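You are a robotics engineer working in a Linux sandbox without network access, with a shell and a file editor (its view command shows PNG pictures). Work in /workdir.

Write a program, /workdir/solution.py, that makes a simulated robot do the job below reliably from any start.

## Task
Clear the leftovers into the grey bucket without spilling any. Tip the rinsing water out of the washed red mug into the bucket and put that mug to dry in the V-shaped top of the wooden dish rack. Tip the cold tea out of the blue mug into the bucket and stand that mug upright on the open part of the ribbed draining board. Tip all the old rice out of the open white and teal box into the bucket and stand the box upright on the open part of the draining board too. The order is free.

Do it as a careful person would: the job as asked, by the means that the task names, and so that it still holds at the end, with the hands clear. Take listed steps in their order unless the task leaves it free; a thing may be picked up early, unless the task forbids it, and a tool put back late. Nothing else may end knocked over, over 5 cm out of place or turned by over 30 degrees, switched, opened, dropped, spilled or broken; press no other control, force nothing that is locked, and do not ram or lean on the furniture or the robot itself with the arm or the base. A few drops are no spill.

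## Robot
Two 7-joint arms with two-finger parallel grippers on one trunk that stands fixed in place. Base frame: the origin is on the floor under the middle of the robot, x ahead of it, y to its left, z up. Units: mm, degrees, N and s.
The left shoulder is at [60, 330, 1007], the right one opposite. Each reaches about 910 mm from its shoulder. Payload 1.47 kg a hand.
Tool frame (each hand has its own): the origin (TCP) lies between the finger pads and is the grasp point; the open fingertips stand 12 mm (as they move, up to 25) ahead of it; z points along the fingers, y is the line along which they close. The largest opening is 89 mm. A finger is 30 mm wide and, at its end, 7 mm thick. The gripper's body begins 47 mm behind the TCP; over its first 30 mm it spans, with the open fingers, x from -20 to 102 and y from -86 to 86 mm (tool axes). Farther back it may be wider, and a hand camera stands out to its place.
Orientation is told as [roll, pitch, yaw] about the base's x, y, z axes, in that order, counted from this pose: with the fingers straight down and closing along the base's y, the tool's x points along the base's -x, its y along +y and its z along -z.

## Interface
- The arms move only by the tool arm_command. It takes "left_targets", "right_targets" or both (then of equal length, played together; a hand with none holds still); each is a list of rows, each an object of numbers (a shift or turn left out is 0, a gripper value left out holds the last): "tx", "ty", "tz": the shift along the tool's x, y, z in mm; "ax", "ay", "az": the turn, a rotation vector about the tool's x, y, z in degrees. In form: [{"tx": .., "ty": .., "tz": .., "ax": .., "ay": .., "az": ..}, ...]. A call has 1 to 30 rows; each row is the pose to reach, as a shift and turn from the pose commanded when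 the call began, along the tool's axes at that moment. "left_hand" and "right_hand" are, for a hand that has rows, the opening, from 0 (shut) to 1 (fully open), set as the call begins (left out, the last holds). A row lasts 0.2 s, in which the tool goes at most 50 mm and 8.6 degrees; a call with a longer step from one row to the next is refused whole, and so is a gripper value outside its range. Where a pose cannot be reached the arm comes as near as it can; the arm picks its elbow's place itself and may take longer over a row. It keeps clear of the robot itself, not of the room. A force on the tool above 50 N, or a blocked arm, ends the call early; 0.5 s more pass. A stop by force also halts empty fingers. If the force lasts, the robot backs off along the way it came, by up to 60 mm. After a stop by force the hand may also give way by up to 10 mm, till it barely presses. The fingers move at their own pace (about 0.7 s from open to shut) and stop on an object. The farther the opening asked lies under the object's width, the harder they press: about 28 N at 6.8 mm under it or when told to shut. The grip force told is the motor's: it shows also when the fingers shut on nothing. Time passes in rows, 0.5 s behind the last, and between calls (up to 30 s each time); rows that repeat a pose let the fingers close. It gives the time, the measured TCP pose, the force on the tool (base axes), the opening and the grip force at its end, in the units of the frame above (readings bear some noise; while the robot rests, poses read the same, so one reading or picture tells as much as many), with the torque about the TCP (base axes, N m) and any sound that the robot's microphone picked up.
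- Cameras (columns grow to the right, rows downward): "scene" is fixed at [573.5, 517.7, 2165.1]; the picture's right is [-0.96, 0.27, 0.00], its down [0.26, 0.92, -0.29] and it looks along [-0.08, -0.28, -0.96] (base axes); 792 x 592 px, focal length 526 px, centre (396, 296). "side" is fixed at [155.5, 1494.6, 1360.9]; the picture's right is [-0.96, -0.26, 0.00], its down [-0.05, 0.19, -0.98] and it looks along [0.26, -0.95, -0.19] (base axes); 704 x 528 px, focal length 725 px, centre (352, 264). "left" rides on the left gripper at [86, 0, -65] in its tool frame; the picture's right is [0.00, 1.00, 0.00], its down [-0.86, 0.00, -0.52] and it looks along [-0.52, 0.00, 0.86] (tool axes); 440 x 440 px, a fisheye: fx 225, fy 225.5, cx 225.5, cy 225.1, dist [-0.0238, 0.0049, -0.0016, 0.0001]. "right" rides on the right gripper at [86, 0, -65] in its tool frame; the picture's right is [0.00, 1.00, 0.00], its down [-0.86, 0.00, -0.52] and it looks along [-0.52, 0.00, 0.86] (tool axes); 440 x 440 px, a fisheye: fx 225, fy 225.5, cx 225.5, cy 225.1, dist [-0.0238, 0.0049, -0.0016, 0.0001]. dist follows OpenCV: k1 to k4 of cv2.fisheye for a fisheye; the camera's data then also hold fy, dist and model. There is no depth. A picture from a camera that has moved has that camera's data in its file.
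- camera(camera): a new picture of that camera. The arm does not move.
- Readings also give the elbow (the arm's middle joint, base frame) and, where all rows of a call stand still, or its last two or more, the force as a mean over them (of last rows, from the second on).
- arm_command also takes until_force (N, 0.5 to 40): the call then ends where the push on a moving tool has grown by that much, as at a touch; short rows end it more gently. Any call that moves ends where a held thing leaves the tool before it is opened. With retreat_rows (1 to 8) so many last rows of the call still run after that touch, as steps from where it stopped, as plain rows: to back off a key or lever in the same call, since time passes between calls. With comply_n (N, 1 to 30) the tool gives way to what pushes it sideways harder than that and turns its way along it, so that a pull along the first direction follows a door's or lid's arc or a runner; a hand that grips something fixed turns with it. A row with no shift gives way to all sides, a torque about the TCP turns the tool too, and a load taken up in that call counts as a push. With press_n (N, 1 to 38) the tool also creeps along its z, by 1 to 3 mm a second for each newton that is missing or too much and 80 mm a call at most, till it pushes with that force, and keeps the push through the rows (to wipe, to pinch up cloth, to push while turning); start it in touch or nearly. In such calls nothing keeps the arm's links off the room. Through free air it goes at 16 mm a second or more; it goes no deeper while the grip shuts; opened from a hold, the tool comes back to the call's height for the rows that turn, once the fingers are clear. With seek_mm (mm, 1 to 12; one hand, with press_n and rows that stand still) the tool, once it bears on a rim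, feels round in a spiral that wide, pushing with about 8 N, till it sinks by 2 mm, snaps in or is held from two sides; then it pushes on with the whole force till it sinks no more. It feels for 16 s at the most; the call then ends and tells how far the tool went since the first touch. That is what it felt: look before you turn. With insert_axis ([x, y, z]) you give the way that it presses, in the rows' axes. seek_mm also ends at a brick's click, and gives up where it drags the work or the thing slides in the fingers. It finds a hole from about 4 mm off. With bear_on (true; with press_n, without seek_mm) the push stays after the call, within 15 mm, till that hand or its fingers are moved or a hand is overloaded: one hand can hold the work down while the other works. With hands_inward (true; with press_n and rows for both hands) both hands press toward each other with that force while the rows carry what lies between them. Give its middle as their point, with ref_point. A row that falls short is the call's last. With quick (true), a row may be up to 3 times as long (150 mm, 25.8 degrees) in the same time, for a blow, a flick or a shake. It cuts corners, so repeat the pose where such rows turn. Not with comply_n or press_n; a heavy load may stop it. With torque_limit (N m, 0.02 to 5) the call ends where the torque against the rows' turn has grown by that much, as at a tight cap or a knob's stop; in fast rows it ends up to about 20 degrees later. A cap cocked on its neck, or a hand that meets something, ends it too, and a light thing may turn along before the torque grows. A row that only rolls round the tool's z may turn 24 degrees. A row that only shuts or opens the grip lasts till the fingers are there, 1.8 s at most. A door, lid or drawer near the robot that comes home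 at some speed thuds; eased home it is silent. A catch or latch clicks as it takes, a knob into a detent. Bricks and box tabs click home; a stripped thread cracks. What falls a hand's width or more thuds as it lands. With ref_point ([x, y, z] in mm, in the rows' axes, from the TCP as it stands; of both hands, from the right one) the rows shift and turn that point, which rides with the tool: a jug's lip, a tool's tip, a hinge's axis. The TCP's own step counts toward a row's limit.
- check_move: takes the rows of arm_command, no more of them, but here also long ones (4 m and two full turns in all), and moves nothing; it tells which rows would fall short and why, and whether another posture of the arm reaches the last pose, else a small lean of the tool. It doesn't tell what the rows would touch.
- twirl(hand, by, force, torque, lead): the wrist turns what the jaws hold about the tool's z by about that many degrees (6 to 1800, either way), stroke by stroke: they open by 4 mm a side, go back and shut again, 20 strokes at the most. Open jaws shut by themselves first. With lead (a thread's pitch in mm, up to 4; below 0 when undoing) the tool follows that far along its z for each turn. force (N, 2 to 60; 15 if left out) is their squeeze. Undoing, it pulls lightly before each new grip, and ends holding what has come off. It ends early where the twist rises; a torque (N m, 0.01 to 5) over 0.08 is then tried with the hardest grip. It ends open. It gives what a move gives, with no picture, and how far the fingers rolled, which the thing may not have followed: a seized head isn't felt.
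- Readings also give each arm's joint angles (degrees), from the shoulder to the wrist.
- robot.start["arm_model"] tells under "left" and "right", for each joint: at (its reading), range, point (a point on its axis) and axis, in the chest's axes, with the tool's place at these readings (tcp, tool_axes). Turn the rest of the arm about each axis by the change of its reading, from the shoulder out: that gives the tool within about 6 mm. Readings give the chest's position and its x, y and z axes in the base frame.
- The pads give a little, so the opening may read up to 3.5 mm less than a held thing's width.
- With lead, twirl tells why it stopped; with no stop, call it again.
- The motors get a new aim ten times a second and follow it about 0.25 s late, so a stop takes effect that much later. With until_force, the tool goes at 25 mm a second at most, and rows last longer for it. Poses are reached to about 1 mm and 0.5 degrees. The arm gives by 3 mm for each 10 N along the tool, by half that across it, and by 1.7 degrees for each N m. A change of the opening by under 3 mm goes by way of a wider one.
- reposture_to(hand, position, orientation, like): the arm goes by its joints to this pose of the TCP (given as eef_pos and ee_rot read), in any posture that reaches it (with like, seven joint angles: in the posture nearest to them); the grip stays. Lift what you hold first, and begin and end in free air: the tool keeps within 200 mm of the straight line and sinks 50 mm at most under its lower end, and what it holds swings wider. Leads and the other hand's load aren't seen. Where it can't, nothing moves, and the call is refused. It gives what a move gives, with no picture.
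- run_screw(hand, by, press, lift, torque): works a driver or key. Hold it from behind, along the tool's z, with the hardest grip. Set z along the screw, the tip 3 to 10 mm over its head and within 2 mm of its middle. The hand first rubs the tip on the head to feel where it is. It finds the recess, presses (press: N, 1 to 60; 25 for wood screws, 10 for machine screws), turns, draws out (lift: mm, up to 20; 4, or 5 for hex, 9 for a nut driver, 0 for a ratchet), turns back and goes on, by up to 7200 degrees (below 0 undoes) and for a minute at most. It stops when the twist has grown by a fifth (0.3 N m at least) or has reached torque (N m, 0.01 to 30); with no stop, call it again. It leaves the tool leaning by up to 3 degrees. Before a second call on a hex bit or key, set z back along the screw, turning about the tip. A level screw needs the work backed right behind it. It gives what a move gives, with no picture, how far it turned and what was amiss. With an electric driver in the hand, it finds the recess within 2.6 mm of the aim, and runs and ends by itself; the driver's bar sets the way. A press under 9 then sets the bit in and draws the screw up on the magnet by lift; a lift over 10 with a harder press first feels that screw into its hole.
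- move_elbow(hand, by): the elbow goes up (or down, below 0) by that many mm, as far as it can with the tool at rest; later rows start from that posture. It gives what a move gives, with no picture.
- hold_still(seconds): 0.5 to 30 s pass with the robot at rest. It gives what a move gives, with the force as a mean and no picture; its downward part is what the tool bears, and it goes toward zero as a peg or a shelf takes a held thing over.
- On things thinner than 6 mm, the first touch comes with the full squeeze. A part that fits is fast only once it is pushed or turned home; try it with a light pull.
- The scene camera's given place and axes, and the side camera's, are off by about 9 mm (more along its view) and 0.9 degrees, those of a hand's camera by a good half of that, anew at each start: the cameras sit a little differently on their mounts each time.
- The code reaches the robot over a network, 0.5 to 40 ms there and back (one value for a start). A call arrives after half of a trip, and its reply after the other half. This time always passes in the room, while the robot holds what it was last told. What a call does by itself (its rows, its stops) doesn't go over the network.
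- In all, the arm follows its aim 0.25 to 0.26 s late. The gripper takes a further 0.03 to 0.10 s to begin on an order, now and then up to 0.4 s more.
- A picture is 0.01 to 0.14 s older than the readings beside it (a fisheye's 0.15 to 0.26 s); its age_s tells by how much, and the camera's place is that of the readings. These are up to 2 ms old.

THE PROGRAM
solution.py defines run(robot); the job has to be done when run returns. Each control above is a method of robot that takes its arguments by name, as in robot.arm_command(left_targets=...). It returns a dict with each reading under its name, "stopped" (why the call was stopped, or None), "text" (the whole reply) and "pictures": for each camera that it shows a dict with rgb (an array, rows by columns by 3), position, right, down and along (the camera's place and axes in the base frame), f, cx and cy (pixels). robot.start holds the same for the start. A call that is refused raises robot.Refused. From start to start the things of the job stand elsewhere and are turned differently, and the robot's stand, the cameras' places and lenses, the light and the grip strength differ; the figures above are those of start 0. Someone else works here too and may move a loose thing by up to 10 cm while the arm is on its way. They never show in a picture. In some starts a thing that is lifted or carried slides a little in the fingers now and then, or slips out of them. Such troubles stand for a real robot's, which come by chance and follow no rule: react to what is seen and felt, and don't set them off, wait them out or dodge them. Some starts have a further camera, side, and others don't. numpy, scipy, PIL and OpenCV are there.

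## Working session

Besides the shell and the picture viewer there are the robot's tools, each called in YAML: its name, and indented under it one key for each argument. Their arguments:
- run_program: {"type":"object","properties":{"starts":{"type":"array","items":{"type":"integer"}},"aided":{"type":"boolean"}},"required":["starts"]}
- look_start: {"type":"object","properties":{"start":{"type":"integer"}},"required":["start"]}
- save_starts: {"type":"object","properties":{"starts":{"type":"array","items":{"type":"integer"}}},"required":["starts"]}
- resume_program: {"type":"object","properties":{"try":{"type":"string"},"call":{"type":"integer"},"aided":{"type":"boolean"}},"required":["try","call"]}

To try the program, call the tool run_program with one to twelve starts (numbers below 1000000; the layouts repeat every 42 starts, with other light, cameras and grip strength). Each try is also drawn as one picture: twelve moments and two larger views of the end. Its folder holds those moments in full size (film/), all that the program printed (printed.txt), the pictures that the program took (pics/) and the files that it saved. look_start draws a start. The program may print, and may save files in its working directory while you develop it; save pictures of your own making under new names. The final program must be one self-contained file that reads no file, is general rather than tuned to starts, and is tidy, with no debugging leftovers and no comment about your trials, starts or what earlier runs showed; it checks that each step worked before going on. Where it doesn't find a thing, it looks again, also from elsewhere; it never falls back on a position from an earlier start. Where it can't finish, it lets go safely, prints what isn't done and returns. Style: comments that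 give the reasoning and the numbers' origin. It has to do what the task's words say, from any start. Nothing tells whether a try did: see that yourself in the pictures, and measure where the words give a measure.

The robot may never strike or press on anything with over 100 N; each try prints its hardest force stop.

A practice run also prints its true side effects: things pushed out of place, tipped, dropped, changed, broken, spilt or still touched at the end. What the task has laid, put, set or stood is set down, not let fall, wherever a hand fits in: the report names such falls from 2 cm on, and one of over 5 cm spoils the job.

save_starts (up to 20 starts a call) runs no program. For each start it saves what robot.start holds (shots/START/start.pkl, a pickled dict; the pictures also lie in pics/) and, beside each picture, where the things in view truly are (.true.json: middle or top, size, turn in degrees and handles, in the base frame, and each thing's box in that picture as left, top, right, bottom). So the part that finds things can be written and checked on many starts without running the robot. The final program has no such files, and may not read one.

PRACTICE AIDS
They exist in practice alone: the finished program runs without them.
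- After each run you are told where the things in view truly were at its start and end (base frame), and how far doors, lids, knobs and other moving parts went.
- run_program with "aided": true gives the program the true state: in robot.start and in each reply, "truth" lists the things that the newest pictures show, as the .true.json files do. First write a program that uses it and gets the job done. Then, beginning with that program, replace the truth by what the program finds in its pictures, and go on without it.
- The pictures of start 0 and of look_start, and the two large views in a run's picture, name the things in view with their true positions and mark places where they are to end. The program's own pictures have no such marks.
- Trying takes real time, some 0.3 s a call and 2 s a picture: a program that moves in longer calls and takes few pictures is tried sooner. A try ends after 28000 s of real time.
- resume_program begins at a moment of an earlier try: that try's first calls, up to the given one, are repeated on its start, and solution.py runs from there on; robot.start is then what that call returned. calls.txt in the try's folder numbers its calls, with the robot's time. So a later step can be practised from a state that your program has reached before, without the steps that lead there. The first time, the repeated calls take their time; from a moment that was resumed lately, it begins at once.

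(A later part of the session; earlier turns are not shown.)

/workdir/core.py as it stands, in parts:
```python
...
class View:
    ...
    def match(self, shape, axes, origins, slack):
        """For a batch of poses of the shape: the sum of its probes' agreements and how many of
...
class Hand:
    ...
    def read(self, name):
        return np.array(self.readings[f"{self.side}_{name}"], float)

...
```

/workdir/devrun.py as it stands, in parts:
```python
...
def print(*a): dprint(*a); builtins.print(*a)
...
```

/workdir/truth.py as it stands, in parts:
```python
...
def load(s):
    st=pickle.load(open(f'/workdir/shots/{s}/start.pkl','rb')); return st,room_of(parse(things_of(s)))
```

run_program:
  starts: [26,27,28,29,30,31,16,0,8,9]
  aided: true

```text
start 26: the program ran to its end; ended at 451 s after 208 calls; force stops 0; side effects: none; picture: runs/019_start26/film.png
truly, at the start (base frame, mm): mug middle [574.0, -118.0, 951.0], turned -29.0 degrees; bucket middle [597.0, 141.0, 869.0], turned -90.0 degrees; dish rack top [661.0, -431.0, 1056.0], turned -95.0 degrees; mug middle [334.0, 590.0, 951.0], turned -84.0 degrees; draining board top [595.0, -165.0, 905.0], turned -90.0 degrees; fragrant rice box middle [492.0, 576.0, 989.0], turned 59.0 degrees; bucket handle middle [464.0, 141.0, 975.0], turned to 93.0 degrees (shut 93.0, open -93.0)
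truly, at the end (base frame, mm): mug middle [585.0, -427.0, 1109.0], turned -95.0 degrees; bucket middle [597.0, 141.0, 869.0], turned -90.0 degrees; dish rack top [661.0, -431.0, 1056.0], turned -95.0 degrees; mug middle [650.0, -150.0, 952.0], turned -176.0 degrees; draining board top [595.0, -165.0, 905.0], turned -90.0 degrees; fragrant rice box middle [553.0, -99.0, 989.0], turned 0.0 degrees
truly, parts that move: bucket handle turns from 93 (shut) to -93 (open) degrees: 93 at the start, 93 to 93 on the way, 93 at the end; soap dispenser pump slides from 0 (shut) to 13 (open) mm: -0 at the start, -0 to -0 on the way, -0 at the end; tap spout turns from 0 (shut) to 40 (open) degrees: -0 at the start, -0 to -0 on the way, -0 at the end; cup shelf turns from 85 (shut) to 0 (open) degrees: -0 at the start, -0 to -0 on the way, -0 at the end; dish rack wing turns from 72 (shut) to 0 (open) degrees: -0 at the start, -0 to -0 on the way, -0 at the end; tap lever turns from 0 (shut) to 30 (open) degrees: 0 at the start, 0 to 0 on the way, 0 at the end; tap heat collar turns from 0 (shut) to 70 (open) degrees: 0 at the start, 0 to 0 on the way, 0 at the end; pepper mill head turns from 0 (shut) to 360 (open) degrees: -0 at the start, -0 to -0 on the way, -0 at the end
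The blue mug has moved in the fingers.
The red mug is emptied and in its place.
The blue mug is emptied and in its place.
The rice box is emptied and in its place.

start 27: the program ran to its end; ended at 474 s after 217 calls; force stops 0; side effects: none; picture: runs/019_start27/film.png
truly, at the start (base frame, mm): mug middle [521.0, -113.0, 952.0], turned -82.0 degrees; bucket middle [547.0, 191.0, 869.0], turned -90.0 degrees; dish rack top [621.0, -411.0, 1056.0], turned -90.0 degrees; mug middle [380.0, 496.0, 951.0], turned -4.0 degrees; fragrant rice box middle [527.0, 643.0, 989.0], turned -45.0 degrees; bucket handle middle [415.0, 191.0, 975.0], turned to 93.0 degrees (shut 93.0, open -93.0); tap spout middle [714.0, 40.0, 1160.0], turned to -0.0 degrees (shut 0.0, open 40.0)
truly, at the end (base frame, mm): mug middle [544.0, -407.0, 1111.0], turned -81.0 degrees; bucket middle [547.0, 191.0, 869.0], turned -90.0 degrees; dish rack top [621.0, -411.0, 1056.0], turned -90.0 degrees; mug middle [621.0, -141.0, 952.0], turned -30.0 degrees; draining board top [545.0, -115.0, 905.0], turned -90.0 degrees; fragrant rice box middle [479.0, -111.0, 989.0], turned -60.0 degrees; bucket handle middle [415.0, 191.0, 975.0], turned to 93.0 degrees (shut 93.0, open -93.0); dish rack middle [621.0, -419.0, 1049.0], turned -90.0 degrees; dish rack wing middle [626.0, -401.0, 1040.0], turned to -0.0 degrees (shut 72.0, open 0.0)
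truly, parts that move: bucket handle turns from 93 (shut) to -93 (open) degrees: 93 at the start, 93 to 93 on the way, 93 at the end; tap spout turns from 0 (shut) to 40 (open) degrees: -0 at the start, -0 to -0 on the way, -0 at the end; soap dispenser pump slides from 0 (shut) to 13 (open) mm: -0 at the start, -0 to -0 on the way, -0 at the end; cup shelf turns from 85 (shut) to 0 (open) degrees: -0 at the start, -0 to -0 on the way, -0 at the end; dish rack wing turns from 72 (shut) to 0 (open) degrees: -0 at the start, -0 to -0 on the way, -0 at the end; tap lever turns from 0 (shut) to 30 (open) degrees: 0 at the start, 0 to 0 on the way, 0 at the end; tap heat collar turns from 0 (shut) to 70 (open) degrees: 0 at the start, 0 to 0 on the way, 0 at the end; pepper mill head turns from 0 (shut) to 360 (open) degrees: -0 at the start, -0 to -0 on the way, -0 at the end
Stopped with the red mug: stopped in row 6 (right hand): the held thing left the tool; the commanded pose is now the measured one
The red mug has moved in the fingers.
The rice box has moved in the fingers.
The red mug is emptied and in its place.
The blue mug is emptied and in its place.
The rice box is emptied and in its place.

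start 28: the program ran to its end; ended at 480 s after 223 calls; force stops 0; side effects: none; picture: runs/019_start28/film.png
truly, at the start (base frame, mm): mug middle [573.0, -106.0, 952.0], turned -161.0 degrees; bucket middle [497.0, 191.0, 869.0], turned -90.0 degrees; dish rack top [576.0, -385.0, 1056.0], turned -82.0 degrees; mug middle [380.0, 550.0, 951.0], turned -84.0 degrees; draining board top [495.0, -115.0, 905.0], turned -90.0 degrees; fragrant rice box middle [503.0, 518.0, 989.0], turned -180.0 degrees; bucket handle middle [365.0, 191.0, 975.0], turned to 93.0 degrees (shut 93.0, open -93.0); tap spout middle [664.0, 40.0, 1160.0], turned to -0.0 degrees (shut 0.0, open 40.0); cup shelf middle [563.0, -243.0, 965.0], turned to -0.0 degrees (shut 85.0, open 0.0); tap lever middle [681.0, 59.0, 1010.0], turned to 0.0 degrees (shut 0.0, open 30.0)
truly, at the end (base frame, mm): mug middle [500.0, -381.0, 1109.0], turned 94.0 degrees; bucket middle [497.0, 191.0, 869.0], turned -90.0 degrees; dish rack top [573.0, -384.0, 1056.0], turned -82.0 degrees; mug middle [572.0, -114.0, 952.0], turned -16.0 degrees; draining board top [495.0, -115.0, 905.0], turned -90.0 degrees; fragrant rice box middle [435.0, -96.0, 989.0], turned 90.0 degrees; dish rack wing middle [576.0, -373.0, 1040.0], turned to -0.0 degrees (shut 72.0, open 0.0); dish rack middle [574.0, -392.0, 1049.0], turned -82.0 degrees; bucket handle middle [365.0, 191.0, 975.0], turned to 93.0 degrees (shut 93.0, open -93.0); cup shelf middle [561.0, -241.0, 965.0], turned to -0.0 degrees (shut 85.0, open 0.0)
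truly, parts that move: bucket handle turns from 93 (shut) to -93 (open) degrees: 93 at the start, 93 to 93 on the way, 93 at the end; tap spout turns from 0 (shut) to 40 (open) degrees: -0 at the start, -0 to -0 on the way, -0 at the end; cup shelf turns from 85 (shut) to 0 (open) degrees: -0 at the start, -0 to -0 on the way, -0 at the end; tap lever turns from 0 (shut) to 30 (open) degrees: 0 at the start, 0 to 0 on the way, 0 at the end; soap dispenser pump slides from 0 (shut) to 13 (open) mm: -0 at the start, -0 to -0 on the way, -0 at the end; tap heat collar turns from 0 (shut) to 70 (open) degrees: 0 at the start, 0 to 0 on the way, 0 at the end; dish rack wing turns from 72 (shut) to 0 (open) degrees: -0 at the start, -0 to -0 on the way, -0 at the end; pepper mill head turns from 0 (shut) to 360 (open) degrees: -0 at the start, -0 to -0 on the way, -0 at the end
The red mug has moved in the fingers.
The red mug has moved in the fingers.
The red mug has moved in the fingers.
The red mug has moved in the fingers.
The red mug has moved in the fingers.
The red mug has moved in the fingers.
The rice box has moved in the fingers.
The red mug is emptied and in its place.
The blue mug is emptied and in its place.
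The rice box is emptied and in its place.

start 29: the program ran to its end; ended at 442 s after 208 calls; force stops 0; side effects: none; picture: runs/019_start29/film.png
truly, at the start (base frame, mm): mug middle [619.0, -174.0, 952.0], turned -27.0 degrees; bucket middle [547.0, 141.0, 869.0], turned -90.0 degrees; dish rack top [552.0, -438.0, 1059.0], turned -98.0 degrees; mug middle [297.0, 616.0, 951.0], turned 9.0 degrees; draining board top [545.0, -165.0, 905.0], turned -90.0 degrees; fragrant rice box middle [453.0, 504.0, 989.0], turned 74.0 degrees; bucket handle middle [415.0, 141.0, 975.0], turned to 93.0 degrees (shut 93.0, open -93.0); tap spout middle [714.0, -9.0, 1160.0], turned to -0.0 degrees (shut 0.0, open 40.0); cup shelf middle [580.0, -297.0, 968.0], turned to -0.0 degrees (shut 85.0, open 0.0); tap lever middle [731.0, 9.0, 1010.0], turned to 0.0 degrees (shut 0.0, open 30.0); tap heat collar middle [731.0, -22.0, 975.0], turned to 0.0 degrees (shut 0.0, open 70.0)
truly, at the end (base frame, mm): mug middle [480.0, -428.0, 1115.0], turned -95.0 degrees; bucket middle [547.0, 141.0, 869.0], turned -90.0 degrees; dish rack top [552.0, -438.0, 1059.0], turned -98.0 degrees; mug middle [603.0, -151.0, 952.0], turned 131.0 degrees; draining board top [545.0, -165.0, 905.0], turned -90.0 degrees; fragrant rice box middle [500.0, -117.0, 989.0], turned 1.0 degrees; dish rack middle [551.0, -445.0, 1052.0], turned -98.0 degrees; dish rack wing middle [558.0, -428.0, 1043.0], turned to -0.0 degrees (shut 72.0, open 0.0); cup shelf middle [580.0, -297.0, 968.0], turned to -0.0 degrees (shut 85.0, open 0.0); bucket handle middle [415.0, 141.0, 975.0], turned to 93.0 degrees (shut 93.0, open -93.0)
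truly, parts that move: bucket handle turns from 93 (shut) to -93 (open) degrees: 93 at the start, 93 to 93 on the way, 93 at the end; tap spout turns from 0 (shut) to 40 (open) degrees: -0 at the start, -0 to -0 on the way, -0 at the end; cup shelf turns from 85 (shut) to 0 (open) degrees: -0 at the start, -0 to -0 on the way, -0 at the end; tap lever turns from 0 (shut) to 30 (open) degrees: 0 at the start, 0 to 0 on the way, 0 at the end; tap heat collar turns from 0 (shut) to 70 (open) degrees: 0 at the start, 0 to 0 on the way, 0 at the end; soap dispenser pump slides from 0 (shut) to 13 (open) mm: -0 at the start, -0 to -0 on the way, -0 at the end; dish rack wing turns from 72 (shut) to 0 (open) degrees: -0 at the start, -0 to -0 on the way, -0 at the end
The blue mug has moved in the fingers.
The red mug is emptied and in its place.
The blue mug is emptied and in its place.
The rice box is emptied and in its place.

start 30: the program ran to its end; ended at 517 s after 238 calls; force stops 0; side effects: none; picture: runs/019_start30/film.png
truly, at the start (base frame, mm): mug middle [596.0, -49.0, 951.0], turned -34.0 degrees; bucket middle [550.0, 203.0, 869.0], turned -92.0 degrees; dish rack top [621.0, -411.0, 1056.0], turned -90.0 degrees; mug middle [552.0, 539.0, 951.0], turned -68.0 degrees; draining board top [545.0, -115.0, 905.0], turned -90.0 degrees; fragrant rice box middle [442.0, 556.0, 989.0], turned 80.0 degrees; bucket handle middle [417.0, 207.0, 975.0], turned to 93.0 degrees (shut 93.0, open -93.0); tap spout middle [714.0, 40.0, 1160.0], turned to -0.0 degrees (shut 0.0, open 40.0)
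truly, at the end (base frame, mm): mug middle [613.0, -400.0, 1113.0], turned 77.0 degrees; bucket middle [550.0, 203.0, 869.0], turned -92.0 degrees; dish rack top [621.0, -411.0, 1056.0], turned -90.0 degrees; mug middle [597.0, -124.0, 952.0], turned 166.0 degrees; draining board top [545.0, -115.0, 905.0], turned -90.0 degrees; fragrant rice box middle [470.0, -110.0, 989.0], turned -90.0 degrees; bucket handle middle [417.0, 207.0, 975.0], turned to 93.0 degrees (shut 93.0, open -93.0); dish rack middle [621.0, -419.0, 1049.0], turned -90.0 degrees; dish rack wing middle [626.0, -401.0, 1040.0], turned to -0.0 degrees (shut 72.0, open 0.0)
truly, parts that move: bucket handle turns from 93 (shut) to -93 (open) degrees: 93 at the start, 93 to 93 on the way, 93 at the end; tap spout turns from 0 (shut) to 40 (open) degrees: -0 at the start, -0 to -0 on the way, -0 at the end; soap dispenser pump slides from 0 (shut) to 13 (open) mm: -0 at the start, -0 to -0 on the way, -0 at the end; cup shelf turns from 85 (shut) to 0 (open) degrees: -0 at the start, -0 to -0 on the way, -0 at the end; dish rack wing turns from 72 (shut) to 0 (open) degrees: -0 at the start, -0 to -0 on the way, -0 at the end; tap lever turns from 0 (shut) to 30 (open) degrees: 0 at the start, 0 to 0 on the way, 0 at the end; tap heat collar turns from 0 (shut) to 70 (open) degrees: 0 at the start, 0 to 0 on the way, 0 at the end; pepper mill head turns from 0 (shut) to 360 (open) degrees: -0 at the start, -0 to -0 on the way, -0 at the end
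The red mug has moved in the fingers.
The red mug is emptied and in its place.
The blue mug is emptied and in its place.
The rice box is emptied and in its place.

start 31: the program ran to its end; ended at 396 s after 183 calls; force stops 0; side effects: none; picture: runs/019_start31/film.png
truly, at the start (base frame, mm): mug middle [610.0, -42.0, 951.0], turned 98.0 degrees; bucket middle [597.0, 191.0, 869.0], turned -90.0 degrees; dish rack top [671.0, -411.0, 1056.0], turned -90.0 degrees; mug middle [435.0, 591.0, 951.0], turned -149.0 degrees; draining board top [595.0, -115.0, 905.0], turned -90.0 degrees; fragrant rice box middle [592.0, 636.0, 989.0], turned -26.0 degrees; dish rack middle [671.0, -419.0, 1049.0], turned -90.0 degrees; dish rack wing middle [676.0, -401.0, 1040.0], turned to -0.0 degrees (shut 72.0, open 0.0); bucket handle middle [465.0, 191.0, 975.0], turned to 93.0 degrees (shut 93.0, open -93.0)
truly, at the end (base frame, mm): mug middle [622.0, -420.0, 1107.0], turned -91.0 degrees; bucket middle [597.0, 191.0, 869.0], turned -90.0 degrees; dish rack top [671.0, -411.0, 1056.0], turned -90.0 degrees; mug middle [652.0, -117.0, 952.0], turned 133.0 degrees; draining board top [595.0, -115.0, 905.0], turned -90.0 degrees; fragrant rice box middle [533.0, -114.0, 990.0], turned -60.0 degrees; bucket handle middle [465.0, 191.0, 975.0], turned to 93.0 degrees (shut 93.0, open -93.0)
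truly, parts that move: dish rack wing turns from 72 (shut) to 0 (open) degrees: -0 at the start, -0 to -0 on the way, -0 at the end; bucket handle turns from 93 (shut) to -93 (open) degrees: 93 at the start, 93 to 93 on the way, 93 at the end; cup shelf turns from 85 (shut) to 0 (open) degrees: -0 at the start, -0 to -0 on the way, -0 at the end; tap spout turns from 0 (shut) to 40 (open) degrees: -0 at the start, -0 to -0 on the way, -0 at the end; tap lever turns from 0 (shut) to 30 (open) degrees: 0 at the start, 0 to 0 on the way, 0 at the end; tap heat collar turns from 0 (shut) to 70 (open) degrees: 0 at the start, 0 to 0 on the way, 0 at the end; soap dispenser pump slides from 0 (shut) to 13 (open) mm: -0 at the start, -0 to -0 on the way, -0 at the end; pepper mill head turns from 0 (shut) to 360 (open) degrees: -0 at the start, -0 to -0 on the way, -0 at the end
The blue mug has moved in the fingers.
The rice box has moved in the fingers.
The red mug is emptied and in its place.
The blue mug is emptied and in its place.
The rice box is emptied and in its place.

start 16: the program ran to its end; ended at 374 s after 172 calls; force stops 0; side effects: none; picture: runs/019_start16/film.png
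truly, at the start (base frame, mm): mug middle [466.0, -144.0, 952.0], turned 109.0 degrees; bucket middle [497.0, 141.0, 869.0], turned -90.0 degrees; dish rack top [571.0, -445.0, 1056.0], turned -100.0 degrees; mug middle [270.0, 582.0, 951.0], turned 77.0 degrees; fragrant rice box middle [409.0, 563.0, 989.0], turned 104.0 degrees; bucket handle middle [364.0, 141.0, 975.0], turned to 93.0 degrees (shut 93.0, open -93.0); tap spout middle [664.0, -10.0, 1160.0], turned to -0.0 degrees (shut 0.0, open 40.0); tap lever middle [681.0, 9.0, 1010.0], turned to 0.0 degrees (shut 0.0, open 30.0)
truly, at the end (base frame, mm): mug middle [556.0, -442.0, 1112.0], turned -96.0 degrees; bucket middle [497.0, 141.0, 869.0], turned -90.0 degrees; dish rack top [571.0, -445.0, 1056.0], turned -100.0 degrees; mug middle [580.0, -162.0, 952.0], turned -32.0 degrees; draining board top [495.0, -165.0, 905.0], turned -90.0 degrees; fragrant rice box middle [454.0, -119.0, 989.0], turned -15.0 degrees; dish rack middle [570.0, -453.0, 1049.0], turned -100.0 degrees; dish rack wing middle [578.0, -436.0, 1040.0], turned to -0.0 degrees (shut 72.0, open 0.0); bucket handle middle [365.0, 141.0, 975.0], turned to 93.0 degrees (shut 93.0, open -93.0); cup shelf middle [604.0, -306.0, 965.0], turned to -0.0 degrees (shut 85.0, open 0.0); teaspoon middle [400.0, 685.0, 911.0], turned 5.0 degrees
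truly, parts that move: bucket handle turns from 93 (shut) to -93 (open) degrees: 93 at the start, 93 to 93 on the way, 93 at the end; tap spout turns from 0 (shut) to 40 (open) degrees: -0 at the start, -0 to -0 on the way, -0 at the end; tap lever turns from 0 (shut) to 30 (open) degrees: 0 at the start, 0 to 0 on the way, 0 at the end; soap dispenser pump slides from 0 (shut) to 13 (open) mm: -0 at the start, -0 to -0 on the way, -0 at the end; pepper mill head turns from 0 (shut) to 360 (open) degrees: -0 at the start, -0 to -0 on the way, -0 at the end; tap heat collar turns from 0 (shut) to 70 (open) degrees: 0 at the start, 0 to 0 on the way, 0 at the end; cup shelf turns from 85 (shut) to 0 (open) degrees: -0 at the start, -0 to -0 on the way, -0 at the end; dish rack wing turns from 72 (shut) to 0 (open) degrees: -0 at the start, -0 to -0 on the way, -0 at the end
The red mug is emptied and in its place.
The blue mug is emptied and in its place.
The rice box is emptied and in its place.

start 0: the program ran to its end; ended at 437 s after 201 calls; force stops 0; side effects: none; picture: runs/019_start0/film.png
truly, at the start (base frame, mm): mug middle [684.0, -52.0, 951.0], turned 111.0 degrees; bucket middle [597.0, 191.0, 869.0], turned -90.0 degrees; dish rack top [671.0, -411.0, 1056.0], turned -90.0 degrees; mug middle [421.0, 595.0, 951.0], turned 140.0 degrees; draining board top [595.0, -115.0, 905.0], turned -90.0 degrees; fragrant rice box middle [573.0, 656.0, 989.0], turned 176.0 degrees; bucket handle middle [465.0, 191.0, 975.0], turned to 93.0 degrees (shut 93.0, open -93.0); dish rack middle [671.0, -419.0, 1049.0], turned -90.0 degrees; dish rack wing middle [676.0, -401.0, 1040.0], turned to -0.0 degrees (shut 72.0, open 0.0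)
truly, at the end (base frame, mm): mug middle [593.0, -398.0, 1110.0], turned 87.0 degrees; bucket middle [597.0, 191.0, 869.0], turned -90.0 degrees; dish rack top [671.0, -411.0, 1056.0], turned -90.0 degrees; mug middle [652.0, -116.0, 952.0], turned 122.0 degrees; draining board top [595.0, -115.0, 905.0], turned -90.0 degrees; fragrant rice box middle [533.0, -98.0, 989.0], turned 105.0 degrees; bucket handle middle [465.0, 191.0, 975.0], turned to 93.0 degrees (shut 93.0, open -93.0)
truly, parts that move: bucket handle turns from 93 (shut) to -93 (open) degrees: 93 at the start, 93 to 93 on the way, 93 at the end; dish rack wing turns from 72 (shut) to 0 (open) degrees: -0 at the start, -0 to -0 on the way, -0 at the end; cup shelf turns from 85 (shut) to 0 (open) degrees: -0 at the start, -0 to -0 on the way, -0 at the end; tap spout turns from 0 (shut) to 40 (open) degrees: -0 at the start, -0 to -0 on the way, -0 at the end; tap lever turns from 0 (shut) to 30 (open) degrees: 0 at the start, 0 to 0 on the way, 0 at the end; tap heat collar turns from 0 (shut) to 70 (open) degrees: 0 at the start, 0 to 0 on the way, 0 at the end; soap dispenser pump slides from 0 (shut) to 13 (open) mm: -0 at the start, -0 to -0 on the way, -0 at the end; pepper mill head turns from 0 (shut) to 360 (open) degrees: -0 at the start, -0 to -0 on the way, -0 at the end
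The red mug has moved in the fingers.
The blue mug has moved in the fingers.
The red mug is emptied and in its place.
The blue mug is emptied and in its place.
The rice box is emptied and in its place.

start 8: the program ran to its end; ended at 485 s after 225 calls; force stops 0; side effects: none; picture: runs/019_start8/film.png
truly, at the start (base frame, mm): mug middle [479.0, -154.0, 952.0], turned 43.0 degrees; bucket middle [547.0, 141.0, 869.0], turned -90.0 degrees; dish rack top [621.0, -461.0, 1056.0], turned -90.0 degrees; mug middle [336.0, 540.0, 951.0], turned -168.0 degrees; draining board top [545.0, -165.0, 905.0], turned -90.0 degrees; fragrant rice box middle [554.0, 606.0, 989.0], turned 154.0 degrees; bucket handle middle [414.0, 141.0, 975.0], turned to 93.0 degrees (shut 93.0, open -93.0); tap spout middle [714.0, -10.0, 1160.0], turned to -0.0 degrees (shut 0.0, open 40.0)
truly, at the end (base frame, mm): mug middle [543.0, -456.0, 1111.0], turned -46.0 degrees; bucket middle [547.0, 141.0, 869.0], turned -90.0 degrees; dish rack top [621.0, -461.0, 1056.0], turned -90.0 degrees; mug middle [593.0, -179.0, 952.0], turned 169.0 degrees; draining board top [545.0, -165.0, 905.0], turned -90.0 degrees; fragrant rice box middle [468.0, -147.0, 989.0], turned 90.0 degrees; bucket handle middle [414.0, 141.0, 975.0], turned to 93.0 degrees (shut 93.0, open -93.0); dish rack wing middle [626.0, -451.0, 1040.0], turned to -0.0 degrees (shut 72.0, open 0.0); dish rack middle [621.0, -469.0, 1049.0], turned -90.0 degrees
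truly, parts that move: bucket handle turns from 93 (shut) to -93 (open) degrees: 93 at the start, 93 to 93 on the way, 93 at the end; tap spout turns from 0 (shut) to 40 (open) degrees: -0 at the start, -0 to -0 on the way, -0 at the end; soap dispenser pump slides from 0 (shut) to 13 (open) mm: -0 at the start, -0 to -0 on the way, -0 at the end; cup shelf turns from 85 (shut) to 0 (open) degrees: -0 at the start, -0 to -0 on the way, -0 at the end; dish rack wing turns from 72 (shut) to 0 (open) degrees: -0 at the start, -0 to -0 on the way, -0 at the end; tap lever turns from 0 (shut) to 30 (open) degrees: 0 at the start, 0 to 0 on the way, 0 at the end; tap heat collar turns from 0 (shut) to 70 (open) degrees: 0 at the start, 0 to 0 on the way, 0 at the end; pepper mill head turns from 0 (shut) to 360 (open) degrees: -0 at the start, -0 to -0 on the way, -0 at the end
The red mug has moved in the fingers.
The blue mug has moved in the fingers.
The rice box has moved in the fingers.
Stopped with the rice box: it hangs by its rim
The rice box has moved in the fingers.
The red mug is emptied and in its place.
The blue mug is emptied and in its place.
The rice box is emptied and in its place.

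start 9: the program ran to its end; ended at 390 s after 180 calls; force stops 0; side effects: none; picture: runs/019_start9/film.png
truly, at the start (base frame, mm): mug middle [529.0, -52.0, 951.0], turned -102.0 degrees; bucket middle [497.0, 191.0, 869.0], turned -90.0 degrees; dish rack top [571.0, -411.0, 1056.0], turned -90.0 degrees; mug middle [254.0, 663.0, 951.0], turned -58.0 degrees; draining board top [495.0, -115.0, 905.0], turned -90.0 degrees; fragrant rice box middle [424.0, 544.0, 989.0], turned -134.0 degrees; bucket handle middle [365.0, 191.0, 975.0], turned to 93.0 degrees (shut 93.0, open -93.0); tap spout middle [664.0, 40.0, 1160.0], turned to -0.0 degrees (shut 0.0, open 40.0); tap lever middle [681.0, 59.0, 1010.0], turned to 0.0 degrees (shut 0.0, open 30.0)
truly, at the end (base frame, mm): mug middle [495.0, -398.0, 1110.0], turned 87.0 degrees; bucket middle [497.0, 191.0, 869.0], turned -90.0 degrees; dish rack top [571.0, -411.0, 1056.0], turned -90.0 degrees; mug middle [580.0, -139.0, 952.0], turned -29.0 degrees; draining board top [495.0, -115.0, 905.0], turned -90.0 degrees; fragrant rice box middle [436.0, -96.0, 989.0], turned 105.0 degrees; dish rack middle [571.0, -419.0, 1049.0], turned -90.0 degrees; dish rack wing middle [576.0, -401.0, 1040.0], turned to -0.0 degrees (shut 72.0, open 0.0); bucket handle middle [365.0, 191.0, 975.0], turned to 93.0 degrees (shut 93.0, open -93.0); cup shelf middle [579.0, -268.0, 965.0], turned to -0.0 degrees (shut 85.0, open 0.0)
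truly, parts that move: bucket handle turns from 93 (shut) to -93 (open) degrees: 93 at the start, 93 to 93 on the way, 93 at the end; tap spout turns from 0 (shut) to 40 (open) degrees: -0 at the start, -0 to -0 on the way, -0 at the end; tap lever turns from 0 (shut) to 30 (open) degrees: 0 at the start, 0 to 0 on the way, 0 at the end; soap dispenser pump slides from 0 (shut) to 13 (open) mm: -0 at the start, -0 to -0 on the way, -0 at the end; cup shelf turns from 85 (shut) to 0 (open) degrees: -0 at the start, -0 to -0 on the way, -0 at the end; tap heat collar turns from 0 (shut) to 70 (open) degrees: 0 at the start, 0 to 0 on the way, 0 at the end; dish rack wing turns from 72 (shut) to 0 (open) degrees: -0 at the start, -0 to -0 on the way, -0 at the end; pepper mill head turns from 0 (shut) to 360 (open) degrees: -0 at the start, -0 to -0 on the way, -0 at the end
The red mug is emptied and in its place.
The blue mug is emptied and in its place.
The rice box is emptied and in its place.
```

```bash
cd /workdir; python3 chk.py 019
```

```text
19_start0 min: mug 0.25 box 0.42 hold 0.29 lie 0.42 plans 4 offs 0 red [-78  11 206] t90 blue in20 t1  box in21 t1
19_start8 min: mug 0.28 box 0.39 hold 0.28 lie 0.42 plans 5 offs 0 red [-78   3 207] t89 blue in20 t1  box in24 t1
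19_start9 min: mug 0.28 box 0.38 hold 0.40 lie 0.40 plans 3 offs 0 red [-76  11 206] t90 blue in19 t1  box in19 t1
19_start16 min: mug 0.26 box 0.37 hold 0.40 lie 0.39 plans 3 offs 0 red [-15   0 208] t89 blue in18 t1  box in16 t1
19_start26 min: mug 0.26 box 0.38 hold 0.30 lie 0.40 plans 4 offs 0 red [-76  -5 205] t89 blue in12 t1  box in10 t1
19_start27 min: mug 0.26 box 0.37 hold 0.37 lie 0.41 plans 5 offs 0 red [-77   2 207] t89 blue in28 t1  box in9 t1
      [stopped] 50 arm_command stopped in row 6 (right hand): the held thing left the tool; the commanded pose is now the me
19_start28 min: mug 0.23 box 0.40 hold 0.33 lie 0.38 plans 3 offs 1 red [-75  12 205] t89 blue in29 t1  box in24 t1
19_start29 min: mug 0.24 box 0.35 hold 0.35 lie 0.39 plans 4 offs 0 red [-73  -2 211] t85 blue in16 t1  box in22 t1
19_start30 min: mug 0.27 box 0.39 hold 0.38 lie 0.37 plans 5 offs 0 red [ -8  11 209] t87 blue in17 t1  box in26 t1
19_start31 min: mug 0.28 box 0.35 hold 0.40 lie 0.37 plans 3 offs 0 red [-49 -10 203] t89 blue in16 t1  box in13 t1
```

View /workdir/v/a.png

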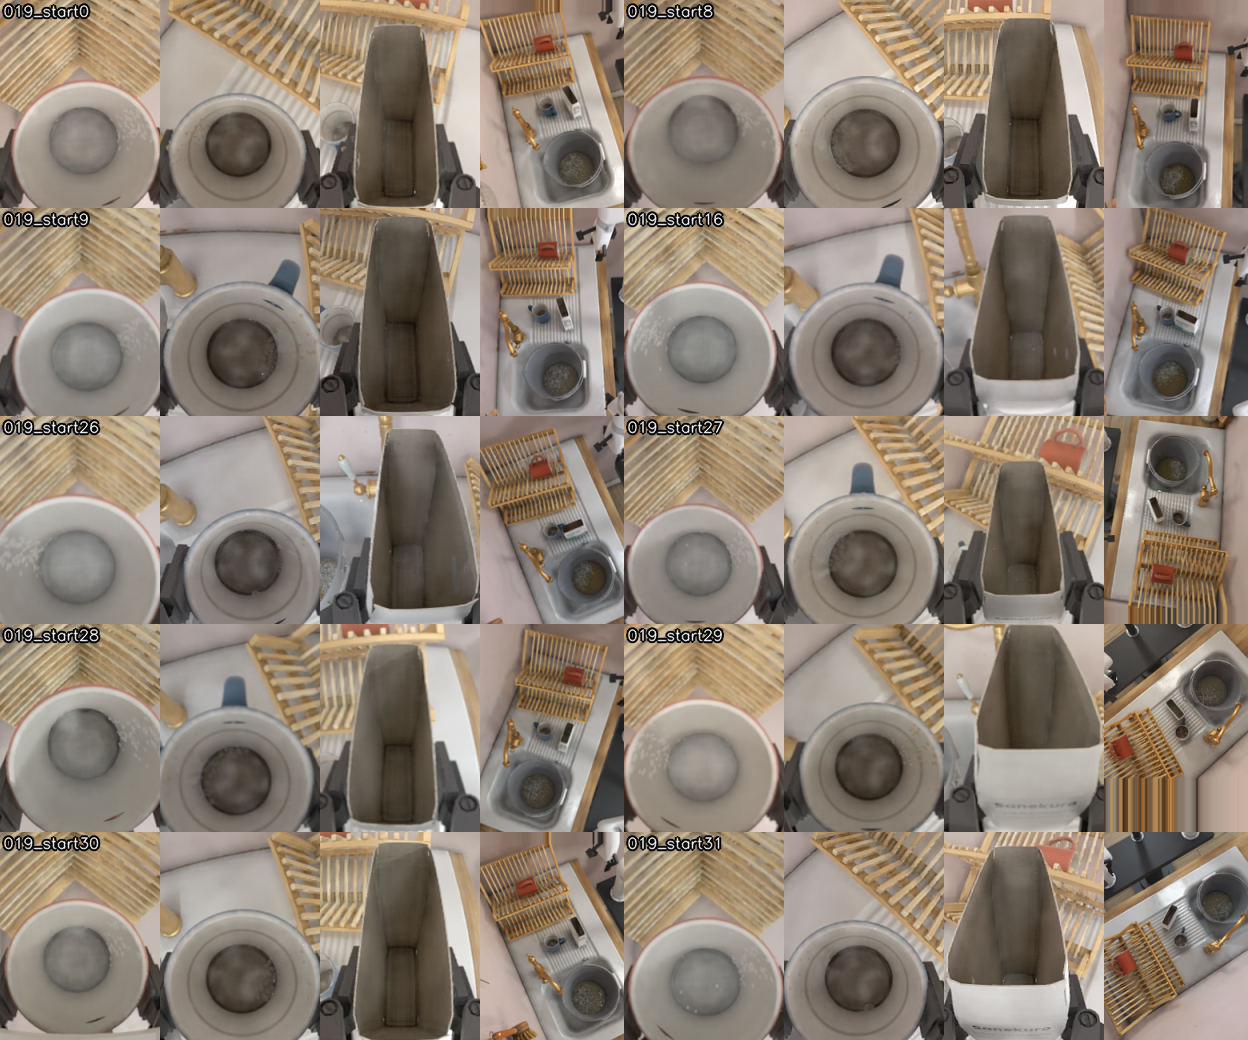

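```bash
cd /workdir; sed -n 1,60p runs/019_start27/dev.txt | cut -c1-220; echo; grep -n -E "moved\]|Stopped|moved in|plan |hold " runs/019_start8/dev.txt | cut -c1-220 | tail -32
```

```text
39 t38 shift [1.2 1.7 3.8] 0.71
39 t38 shift [ 6.5 -5.2 -5.1] 0.70
39 t38 sink (303.4,460.0,-0.2) 0.70
39 t38 bucket (537.5,189.8,0.0) 0.41
39 t38 rack (619.2,-412.3,-1.4) 0.55
39 t38 find red mug (514.3,-96.1,-82.5) 0.44 4.84 2.97
39 t38 find blue mug (363.8,499.3,-4.5) 0.44 2.06 1.89
39 t38 find rice box (528.3,645.4,135.0) 0.58
39 t38 plan red mug [  0.   0.   0.  73. 180.] 0.18 ['take', 'unseat', 'hoist', 'shift', 'stand']
46 t76 find red mug (517.4,-96.6,-82.5) 0.35 0.58 0.12
  [stopped] 50 arm_command stopped in row 6 (right hand): the held thing left the tool; the commanded pose is now the measured one
Stopped with the red mug: stopped in row 6 (right hand): the held thing left the tool; the commanded pose is now the measured one
55 t94 find red mug (515.0,-93.0,-82.5) 0.32 0.56 0.37
55 t94 plan red mug [  0.   0.   0.  73. 180.] 0.31 ['take', 'unseat', 'hoist', 'shift', 'stand']
58 t114 find red mug (514.7,-92.2,-82.5) 0.35 0.52 0.09
62 t125 stage unseat 88.6 77.4
64 t126 hold [ -0.2  -0.   -0.8  74.  180. ] 0.37 0.37 0.37
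64 t126 stage hoist 88.6 77.4
66 t128 hold [  0.    0.   -1.3  74.3 180. ] 0.37 0.37 0.37
68 t135 stage shift 88.6 77.4
70 t136 hold [  2.2   0.   -2.2  74.7 180. ] 0.39 0.39 0.39
72 t144 down [ 0.7 -0.8  1. ] 88.6 77.4
77 t151 find red mug (504.0,-75.7,87.0) 0.36 0.37 0.00
77 t151 plan red mug [ 46.   0.   7.  76. 180.] 0.31 ['take', 'unseat', 'lift', 'to_bucket', 'tip', 'to_rack', 'lay']
86 t168 find red mug (504.4,-74.4,-133.5) 0.36 1.01 0.93
90 t179 stage unseat 88.6 77.1
92 t180 hold [ 46.8   0.    6.6  75.3 181.7] 0.43 0.43 0.43
93 t184 stage lift 88.6 77.1
95 t185 hold [ 46.8   0.    6.6  75.2 181.7] 0.42 0.42 0.42
96 t191 stage to_bucket 88.6 77.1
98 t192 hold [ 48.2   0.    8.1  74.9 181.7] 0.47 0.47 0.47
98 t192 track [3.7 0.4 0. ] 0.56 0.59
102 t208 stage tip 88.6 77.6
104 t210 hold [ 47.    0.    8.7  82.1 181.7] 0.48 0.48 0.48
The red mug has moved in the fingers.
105 t214 replan ('to_rack', 'lay') 0.93
108 t227 stage to_rack 88.6 77.6
110 t228 hold [ 45.8   0.    6.8  81.6 181.7] 0.46 0.46 0.46
110 t228 track [-0.1  3.4  1.4] 0.34 0.36
113 t241 down [ 0.7 -0.5  0.9] 88.6 77.6
115 t243 hold [ 45.5   0.    6.8  81.9 181.7] 0.48 0.48 0.48
  [moved] 117 red [ 544. -404. 1119.] 24.0 89 -> [ 544. -407. 1111.] -81.0 89 L [225.0, 445.3, 1218.7] R [510.9, -403.7, 1108.3]
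121 t253 lying [-75.3   4.6 189.9  -0.2] 0.41
126 t265 plan blue mug [46.  0.  4. 76.  0.] 0.40 ['take', 'unseat', 'lift', 'to_bucket', 'tip', 'right', 'to_board', 'stand']
131 t278 find blue mug (363.4,498.1,-4.5) 0.36 0.38 0.37
135 t288 stage unseat 77.4 88.6
137 t289 hold [46.   0.   3.8 75.   0. ] 0.49 0.49 0.49
138 t293 stage lift 77.6 88.6
140 t294 hold [46.7  0.   4.  79.3  0. ] 0.50 0.50 0.50
141 t300 stage to_bucket 77.6 88.6
143 t301 hold [48.2  0.   5.7 79.8  0. ] 0.53 0.53 0.53
143 t301 track [13.7  0.9  0. ] 0.48 0.52
147 t316 stage tip 77.6 88.6
149 t317 hold [48.5  0.   6.6 81.8  0. ] 0.43 0.43 0.43
154 t332 stage right 77.6 88.6
156 t333 hold [47.3  0.   5.5 81.   0. ] 0.49 0.49 0.49
157 t338 stage to_board 77.6 88.6
159 t340 hold [48.   0.   6.4 80.9  0. ] 0.49 0.49 0.49
161 t348 down [-0.3 -1.5  5.9] 77.6 88.6
166 t356 find blue mug (608.8,-131.5,-31.5) 0.26 0.38 0.37

26:82 t152 hold [ 45.8   0.    6.3  74.9 180. ] 0.44 0.44 0.44
29:88 t169 hold [ 47.2   0.    7.4  77.1 180. ] 0.46 0.46 0.46
31:94 t186 hold [ 34.3   0.    8.7  76.6 180. ] 0.40 0.40 0.40
32:The red mug has moved in the fingers.
34:94 t186 replan ('to_rack', 'lay') 0.98
36:98 t191 hold [ 34.3   0.    8.7  76.8 180. ] 0.40 0.40 0.40
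39:103 t204 hold [ 34.6   0.    9.2  76.1 180. ] 0.42 0.42 0.42
41:106 t213 hold [ 39.3   0.    7.5  75.6 180. ] 0.42 0.42 0.42
42:  [moved] 108 red [ 547. -455. 1116.] -4.0 84 -> [ 543. -456. 1111.] -46.0 89 L [224.9, 445.3, 1219.3] R [516.7, -453.1, 1109.7]
44:117 t233 plan blue mug [ 46.   0.   4.  76. 200.] 0.36 ['take', 'unseat', 'lift', 'to_bucket', 'tip', 'right', 'to_board', 'stand']
47:127 t257 hold [ 45.8   0.    3.   74.3 201.5] 0.52 0.52 0.52
49:130 t262 hold [ 46.    0.    3.1  74.7 201.5] 0.51 0.51 0.51
51:133 t269 hold [ 44.5   0.    4.9  81.  201.5] 0.52 0.52 0.52
54:139 t286 hold [ 44.8   0.    6.2  82.6 201.5] 0.47 0.47 0.47
55:The blue mug has moved in the fingers.
56:140 t291 replan ('right', 'to_board', 'stand') 0.63
58:146 t306 hold [ 44.    0.    5.   82.2 201.5] 0.48 0.48 0.48
60:149 t313 hold [ 44.7   0.    5.8  81.7 201.5] 0.49 0.49 0.49
63:156 t330 plan rice box [ 62.   0.  30. 133. 180.] -0.25 ['take', 'unseat', 'lift', 'to_bucket', 'tip', 'right', 'to_board', 'stand']
66:174 t368 hold [ 65.5   0.   22.3 169.3 180. ] 0.44 0.21 0.44
67:The rice box has moved in the fingers.
68:Stopped with the rice box: it hangs by its rim
71:181 t381 plan rice box [ 62.   0.  30. 133. 180.] -0.09 ['take', 'unseat', 'lift', 'to_bucket', 'tip', 'right', 'to_board', 'stand']
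74:190 t400 hold [ 65.2   0.   32.4 137.7 180. ] 0.46 0.36 0.46
76:193 t405 hold [ 65.2   0.   32.4 138.2 180. ] 0.51 0.46 0.51
78:196 t413 hold [ 64.2   0.   33.4 142.8 180. ] 0.53 0.53 0.53
79:The rice box has moved in the fingers.
81:196 t413 replan ('to_bucket', 'tip', 'right', 'to_board', 'stand') 0.43
83:199 t421 hold [ 64.2   0.   33.4 143.  180. ] 0.51 0.51 0.51
86:205 t440 hold [ 64.5   0.   32.8 141.6 180. ] 0.62 0.62 0.62
88:212 t457 hold [ 64.5   0.   33.2 142.5 180. ] 0.60 0.60 0.60
90:215 t463 hold [ 64.5   0.   33.  142.  180. ] 0.61 0.61 0.61
```

```bash
cd /workdir; cat > w1.py <<'EOF'
import glob,pickle,re,sys,numpy as np
for path in sorted(sum([glob.glob(f'runs/{a}*') for a in sys.argv[1:]],[])):
    log=pickle.load(open(f'{path}/log.pkl','rb')); L=open(f'{path}/dev.txt').read().split('\n'); out=path[5:].ljust(12); name=None; last={}
    for l in L:
        m=re.match(r'(\d+) t\d+ plan (\w+)',l)
        if m: name=m[2]; side='right' if name=='red' else 'left'; last[name]=[]
        m=re.match(r'(\d+) t\d+ stage (\w+)',l)
        if m and m[2] not in('hoist','shift'):
            i=int(m[1]); t,a,o=log[i+1]
            if t=='hold_still': last[name].append(o[side+'_force'][2])
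            if m[2]=='tip' and log[i+3][0]=='hold_still': last[name].append(log[i+3][2][side+'_force'][2])
    print(out,' | '.join(n+' '+' '.join('%4.1f'%-x for x in v) for n,v in last.items()))
print([o['text'] for t,a,o in log if t=='hold_still' and a['seconds']>2][0][:900])
EOF
python3 w1.py 018 019; grep -h "moved\]" runs/019*/dev.txt | cut -c1-170 | grep -v " 8[0-9] L\| 90 L" | head
```

```text
018_start15  red  2.8  4.2  2.9  2.8  2.9  2.5 | blue  2.8  3.5  3.4  2.6  2.8  3.8  2.7 | rice  0.9  1.4  1.3  0.6  0.7  0.2  0.2
018_start17  red  3.3  3.4  3.6  3.2  3.0  2.7 | blue  4.2  3.1  1.9  2.9  3.8  3.8  3.2 | rice  1.2  1.0  1.3  0.8  0.3  0.3  0.4
018_start18  red  3.5  3.9  3.6  2.3  2.3  3.5 | blue  3.2  4.2  2.8  2.8  2.6  2.9  2.7 | rice  1.2  0.9  1.0  1.0  1.4  1.0  1.2
018_start19  red  3.8  3.2  4.2  2.9  2.6  3.0  3.2 | blue  3.5  2.9  3.4  2.8  3.2  3.3  3.1 | rice  1.4  2.1  1.1  0.6  0.1  0.2  1.2
018_start20  red  3.7  3.8  4.1  3.3  2.8  3.1 | blue  3.1  2.6  4.0  2.4  2.5  2.8  4.0 | rice  1.9  1.6  2.3  1.0  1.2  0.7 -0.0
018_start21  red  2.8  4.5  3.5  2.4  2.6  2.8 | blue  3.5  2.9  2.9  3.5  2.5  3.4  2.9 | rice  2.2  1.9  1.3  0.4  0.7  0.8  1.1
018_start22  red  3.0  3.0  3.0  2.1  3.2  3.2 | blue  3.2  2.4  3.9  1.8  2.5  2.1  3.5 | rice  1.7  0.7  0.9  0.4  0.5 -0.1  0.9
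018_start23  red  3.9  3.5  4.3  3.3  2.3  2.1 | blue  2.5  3.7  4.2  2.8  2.7  2.5  3.6 | rice  1.7  0.7  1.3  0.1  0.6 -0.0  0.6
018_start24  red  3.5  3.0  3.4  4.0  2.8  4.0 | blue  2.6  4.5  3.8  3.1  2.8  3.3  3.1 | rice  1.4  1.8  1.4  1.0 -0.4 -0.0  1.0
018_start25  red  3.3  4.4  3.3  2.1  2.7  2.4 | blue  3.5  3.6  4.5  2.1  3.2  3.4  2.5 | rice  1.3  2.1  0.9  0.1 -0.0  0.8 -0.6
019_start0   red  4.0  3.4  3.2  2.5  2.4  2.7 | blue  4.0  3.6  4.2  3.4  2.3  3.1  2.0  1.8 | rice  1.9  1.9  1.7  0.5 -0.0  0.3  0.3
019_start16  red  4.0  3.7  3.6  2.8  3.6  2.5 | blue  3.0  3.4  3.7  3.2  2.3  3.3  2.5 | rice  0.6  0.6  1.8 -0.0  0.3 -0.3  1.4
019_start26  red  4.0  3.5  3.4  3.5  2.4  4.1 | blue  2.7  3.1  2.8  3.5  3.5  2.8  3.0  1.8 | rice  1.5  1.5  2.2  0.4  0.5 -0.2  1.5
019_start27  red  3.7  3.4  2.9  2.4  2.5  2.3 | blue  3.8  2.8  3.6  3.0  3.6  2.0  3.1 | rice  2.0  1.0  1.7 -0.0 -0.3 -0.0  0.8
019_start28  red  2.5  3.8  4.3  2.8  3.1  3.0  3.3  3.5  2.9  3.3  2.7 | blue  4.0  4.0  3.8  2.9  3.7  2.6  2.5 | rice  1.7  2.2  1.4  0.2  0.7  0.5  1.4
019_start29  red  3.8  3.3  4.0  2.1  2.7  2.2 | blue  3.2  3.4  3.0  3.4  2.5  2.4  2.6 | rice  1.2  1.8  2.3  0.2  0.7  0.4  0.1
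019_start30  red  2.7  3.7  2.3  2.5  3.2  2.5  2.1 | blue  3.9  3.0  3.9  3.1  3.3  2.0  2.2 | rice  1.7  2.0  0.7 -0.5  0.7  1.2 -0.0
019_start31  red  3.0  3.2  4.2  3.0  2.6  3.1 | blue  4.2  3.8  3.2  2.9  2.5  2.6  2.3 | rice  0.6  2.0  1.9 -0.0  1.0  0.6  1.8
019_start8   red  4.4  3.7  3.7  2.5  2.9  3.4  4.0 | blue  2.1  2.6  3.5  2.6  2.9  2.9  1.9 | rice  1.4  0.4  1.4  1.3  0.1  0.2  0.4  0.1
019_start9   red  4.1  2.9  3.5  3.1  2.9  3.1 | blue  3.4  3.2  3.0  1.8  2.2  3.7  3.5 | rice  2.0  1.4  1.6  0.3  0.4  0.7  1.2
time_s: 119.4
left_eef_pos: [225.5, 445.8, 1219.6]
left_ee_rot: [-0.1, 15.0, -144.9]
left_force: [0.3, -0.6, 0.5]
left_mean force: [0.11, 0.06, 0.03]
left_torque: [0.01, 0.05, 0.03]
left_grip_width: 89.0
left_grip_force: 0.0
left_joint angles: [-33.7, -54.8, -0.3, 118.9, -0.6, 101.0, 1.0]
left_elbow: [-113.1, 216.4, 1218.5]
right_eef_pos: [468.4, 230.6, 1102.8]
right_ee_rot: [-82.1, -38.7, 160.3]
right_force: [-0.5, -0.5, -2.9]
right_mean force: [-0.11, 0.04, -2.84]
right_torque: [-0.06, -0.04, 0.01]
right_grip_width: 78.3
right_grip_force: 27.3
right_joint angles: [23.0, 14.6, 29.2, 105.2, 126.8, 28.8, -11.9]
right_elbow: [159.8, -261.1, 1277.4]
chest position: [0.0, 0.1, 1007.1]
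chest axes: [[1.0, 0.0, 0.0], [0.0, 1.0, 0.0], [0.0, 0.0, 1.0]]
  [moved] 166 blue [ 576. -117.  953.] -16.0 4 -> [ 572. -114.  952.] -16.0 1 L [560.0, -112.5, 982.5] R [258.6, -294.8, 1219.4]
```

```bash
cd /workdir; sed -i "s/o\[side+'_force'\]/o[side+'_mean force']/; s/\[2\]\[side+'_force'\]/[2][side+'_mean force']/; s/%4.1f/%4.2f/; /^print(\[o/d" w1.py; python3 w1.py 016 018 019
```

```text
016_start11  red 3.64 3.80 3.34 2.76 3.03 2.83 3.08 3.22 2.81 | blue 3.35 3.23 3.40 2.95 2.74 2.70 3.37 3.06 | rice 1.76 1.57 1.56 0.32 0.39 0.57 0.51
016_start14  red 3.78 3.67 3.30 2.98 2.94 3.01 | blue 3.22 3.44 3.77 3.17 2.95 2.95 2.73 | rice 1.78 1.47 1.80 0.51 0.53 0.39 0.73 0.43
016_start7   red 3.52 3.81 3.49 3.49 2.80 2.88 3.04 | blue 3.26 3.38 3.48 3.12 2.85 2.94 2.66 | rice 1.71 1.64 1.61 0.51 0.42 0.71 0.34
018_start15  red 3.74 3.71 3.37 3.04 2.88 2.91 | blue 3.14 3.37 3.15 3.09 2.90 2.82 2.76 | rice 1.44 1.67 1.54 0.43 0.48 0.30 0.46
018_start17  red 3.52 3.59 3.40 2.95 3.00 2.89 | blue 3.63 3.50 3.53 3.02 3.06 2.99 2.64 | rice 1.54 1.77 1.34 0.43 0.51 0.46 0.65
018_start18  red 3.48 3.47 3.49 2.86 2.83 3.04 | blue 3.30 3.44 3.67 2.60 2.88 2.91 2.86 | rice 1.58 1.60 1.69 0.62 0.46 0.76 0.27
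018_start19  red 3.56 3.75 3.17 3.05 2.88 2.89 3.16 | blue 3.75 3.22 3.37 3.18 2.96 2.89 2.76 | rice 1.61 1.58 1.57 0.58 0.57 0.42 0.36
018_start20  red 3.37 3.43 3.63 2.80 3.02 3.00 | blue 3.49 3.46 3.40 3.24 2.89 3.14 2.96 | rice 1.77 1.46 1.30 0.52 0.45 0.65 0.69
018_start21  red 3.39 3.73 3.18 2.80 2.97 2.88 | blue 3.50 3.67 3.29 2.52 3.01 2.98 2.91 | rice 1.21 1.58 1.71 0.66 0.41 0.49 0.40
018_start22  red 3.21 3.44 3.65 2.91 3.00 3.02 | blue 3.61 3.76 3.45 2.63 3.03 2.78 2.75 | rice 1.53 1.26 1.56 0.60 0.33 0.44 0.49
018_start23  red 3.48 3.62 3.68 2.93 2.90 3.12 | blue 3.61 3.58 3.46 2.82 2.97 3.15 2.91 | rice 1.69 1.45 1.56 0.67 0.49 0.17 0.56
018_start24  red 3.55 3.16 3.68 2.86 3.02 3.05 | blue 3.30 3.54 3.25 2.87 3.05 3.05 2.91 | rice 1.78 1.59 1.56 0.72 0.54 0.40 0.16
018_start25  red 3.10 3.47 3.51 2.93 2.94 3.00 | blue 3.45 3.42 3.30 3.06 3.06 3.00 2.60 | rice 1.68 1.25 1.56 0.53 0.53 0.74 0.40
019_start0   red 3.42 3.68 3.49 3.07 3.06 3.09 | blue 3.94 3.24 3.57 2.89 3.06 3.01 3.10 2.74 | rice 1.51 1.47 1.74 0.57 0.67 0.52 0.53
019_start16  red 3.32 3.59 3.49 2.96 2.96 2.49 | blue 3.18 3.20 3.36 3.06 2.86 3.14 3.13 | rice 1.66 1.48 1.39 0.68 0.43 0.39 0.39
019_start26  red 3.68 3.59 3.73 3.06 2.98 2.96 | blue 3.67 3.48 3.53 3.32 2.93 3.10 2.96 2.90 | rice 1.64 1.49 1.59 0.86 0.53 0.40 0.57
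019_start27  red 3.64 3.49 3.38 2.96 2.99 3.00 | blue 3.30 3.60 3.45 2.69 2.94 3.08 2.84 | rice 1.32 1.53 1.68 0.67 0.45 0.37 0.53
019_start28  red 3.62 3.44 3.65 2.85 3.02 3.00 2.49 2.85 3.15 2.90 3.10 | blue 3.61 3.33 3.68 2.91 2.79 2.95 3.03 | rice 1.65 1.40 1.83 0.40 0.44 0.55 0.29
019_start29  red 3.53 3.63 3.57 2.76 2.81 3.00 | blue 3.23 3.38 3.36 3.05 2.96 3.04 2.98 | rice 1.61 1.46 1.44 0.47 0.41 0.58 0.57
019_start30  red 3.70 3.53 3.77 2.71 2.96 3.22 2.92 | blue 3.62 3.67 3.40 2.71 2.98 3.06 3.21 | rice 1.60 1.63 1.55 0.28 0.49 0.42 0.48
019_start31  red 3.66 3.54 3.75 2.89 2.81 2.91 | blue 3.61 3.43 3.41 2.95 2.97 2.67 2.92 | rice 1.77 1.55 1.73 0.36 0.55 0.37 0.47
019_start8   red 3.39 3.37 3.68 3.15 3.02 2.82 2.85 | blue 3.60 3.32 3.38 2.98 2.91 2.96 2.81 | rice 1.42 1.28 1.62 1.53 0.37 0.58 0.43 0.34
019_start9   red 3.46 3.43 3.40 3.05 2.84 3.00 | blue 3.58 3.90 3.43 2.89 2.99 2.80 3.02 | rice 1.56 1.69 1.79 0.65 0.51 0.45 0.51
```

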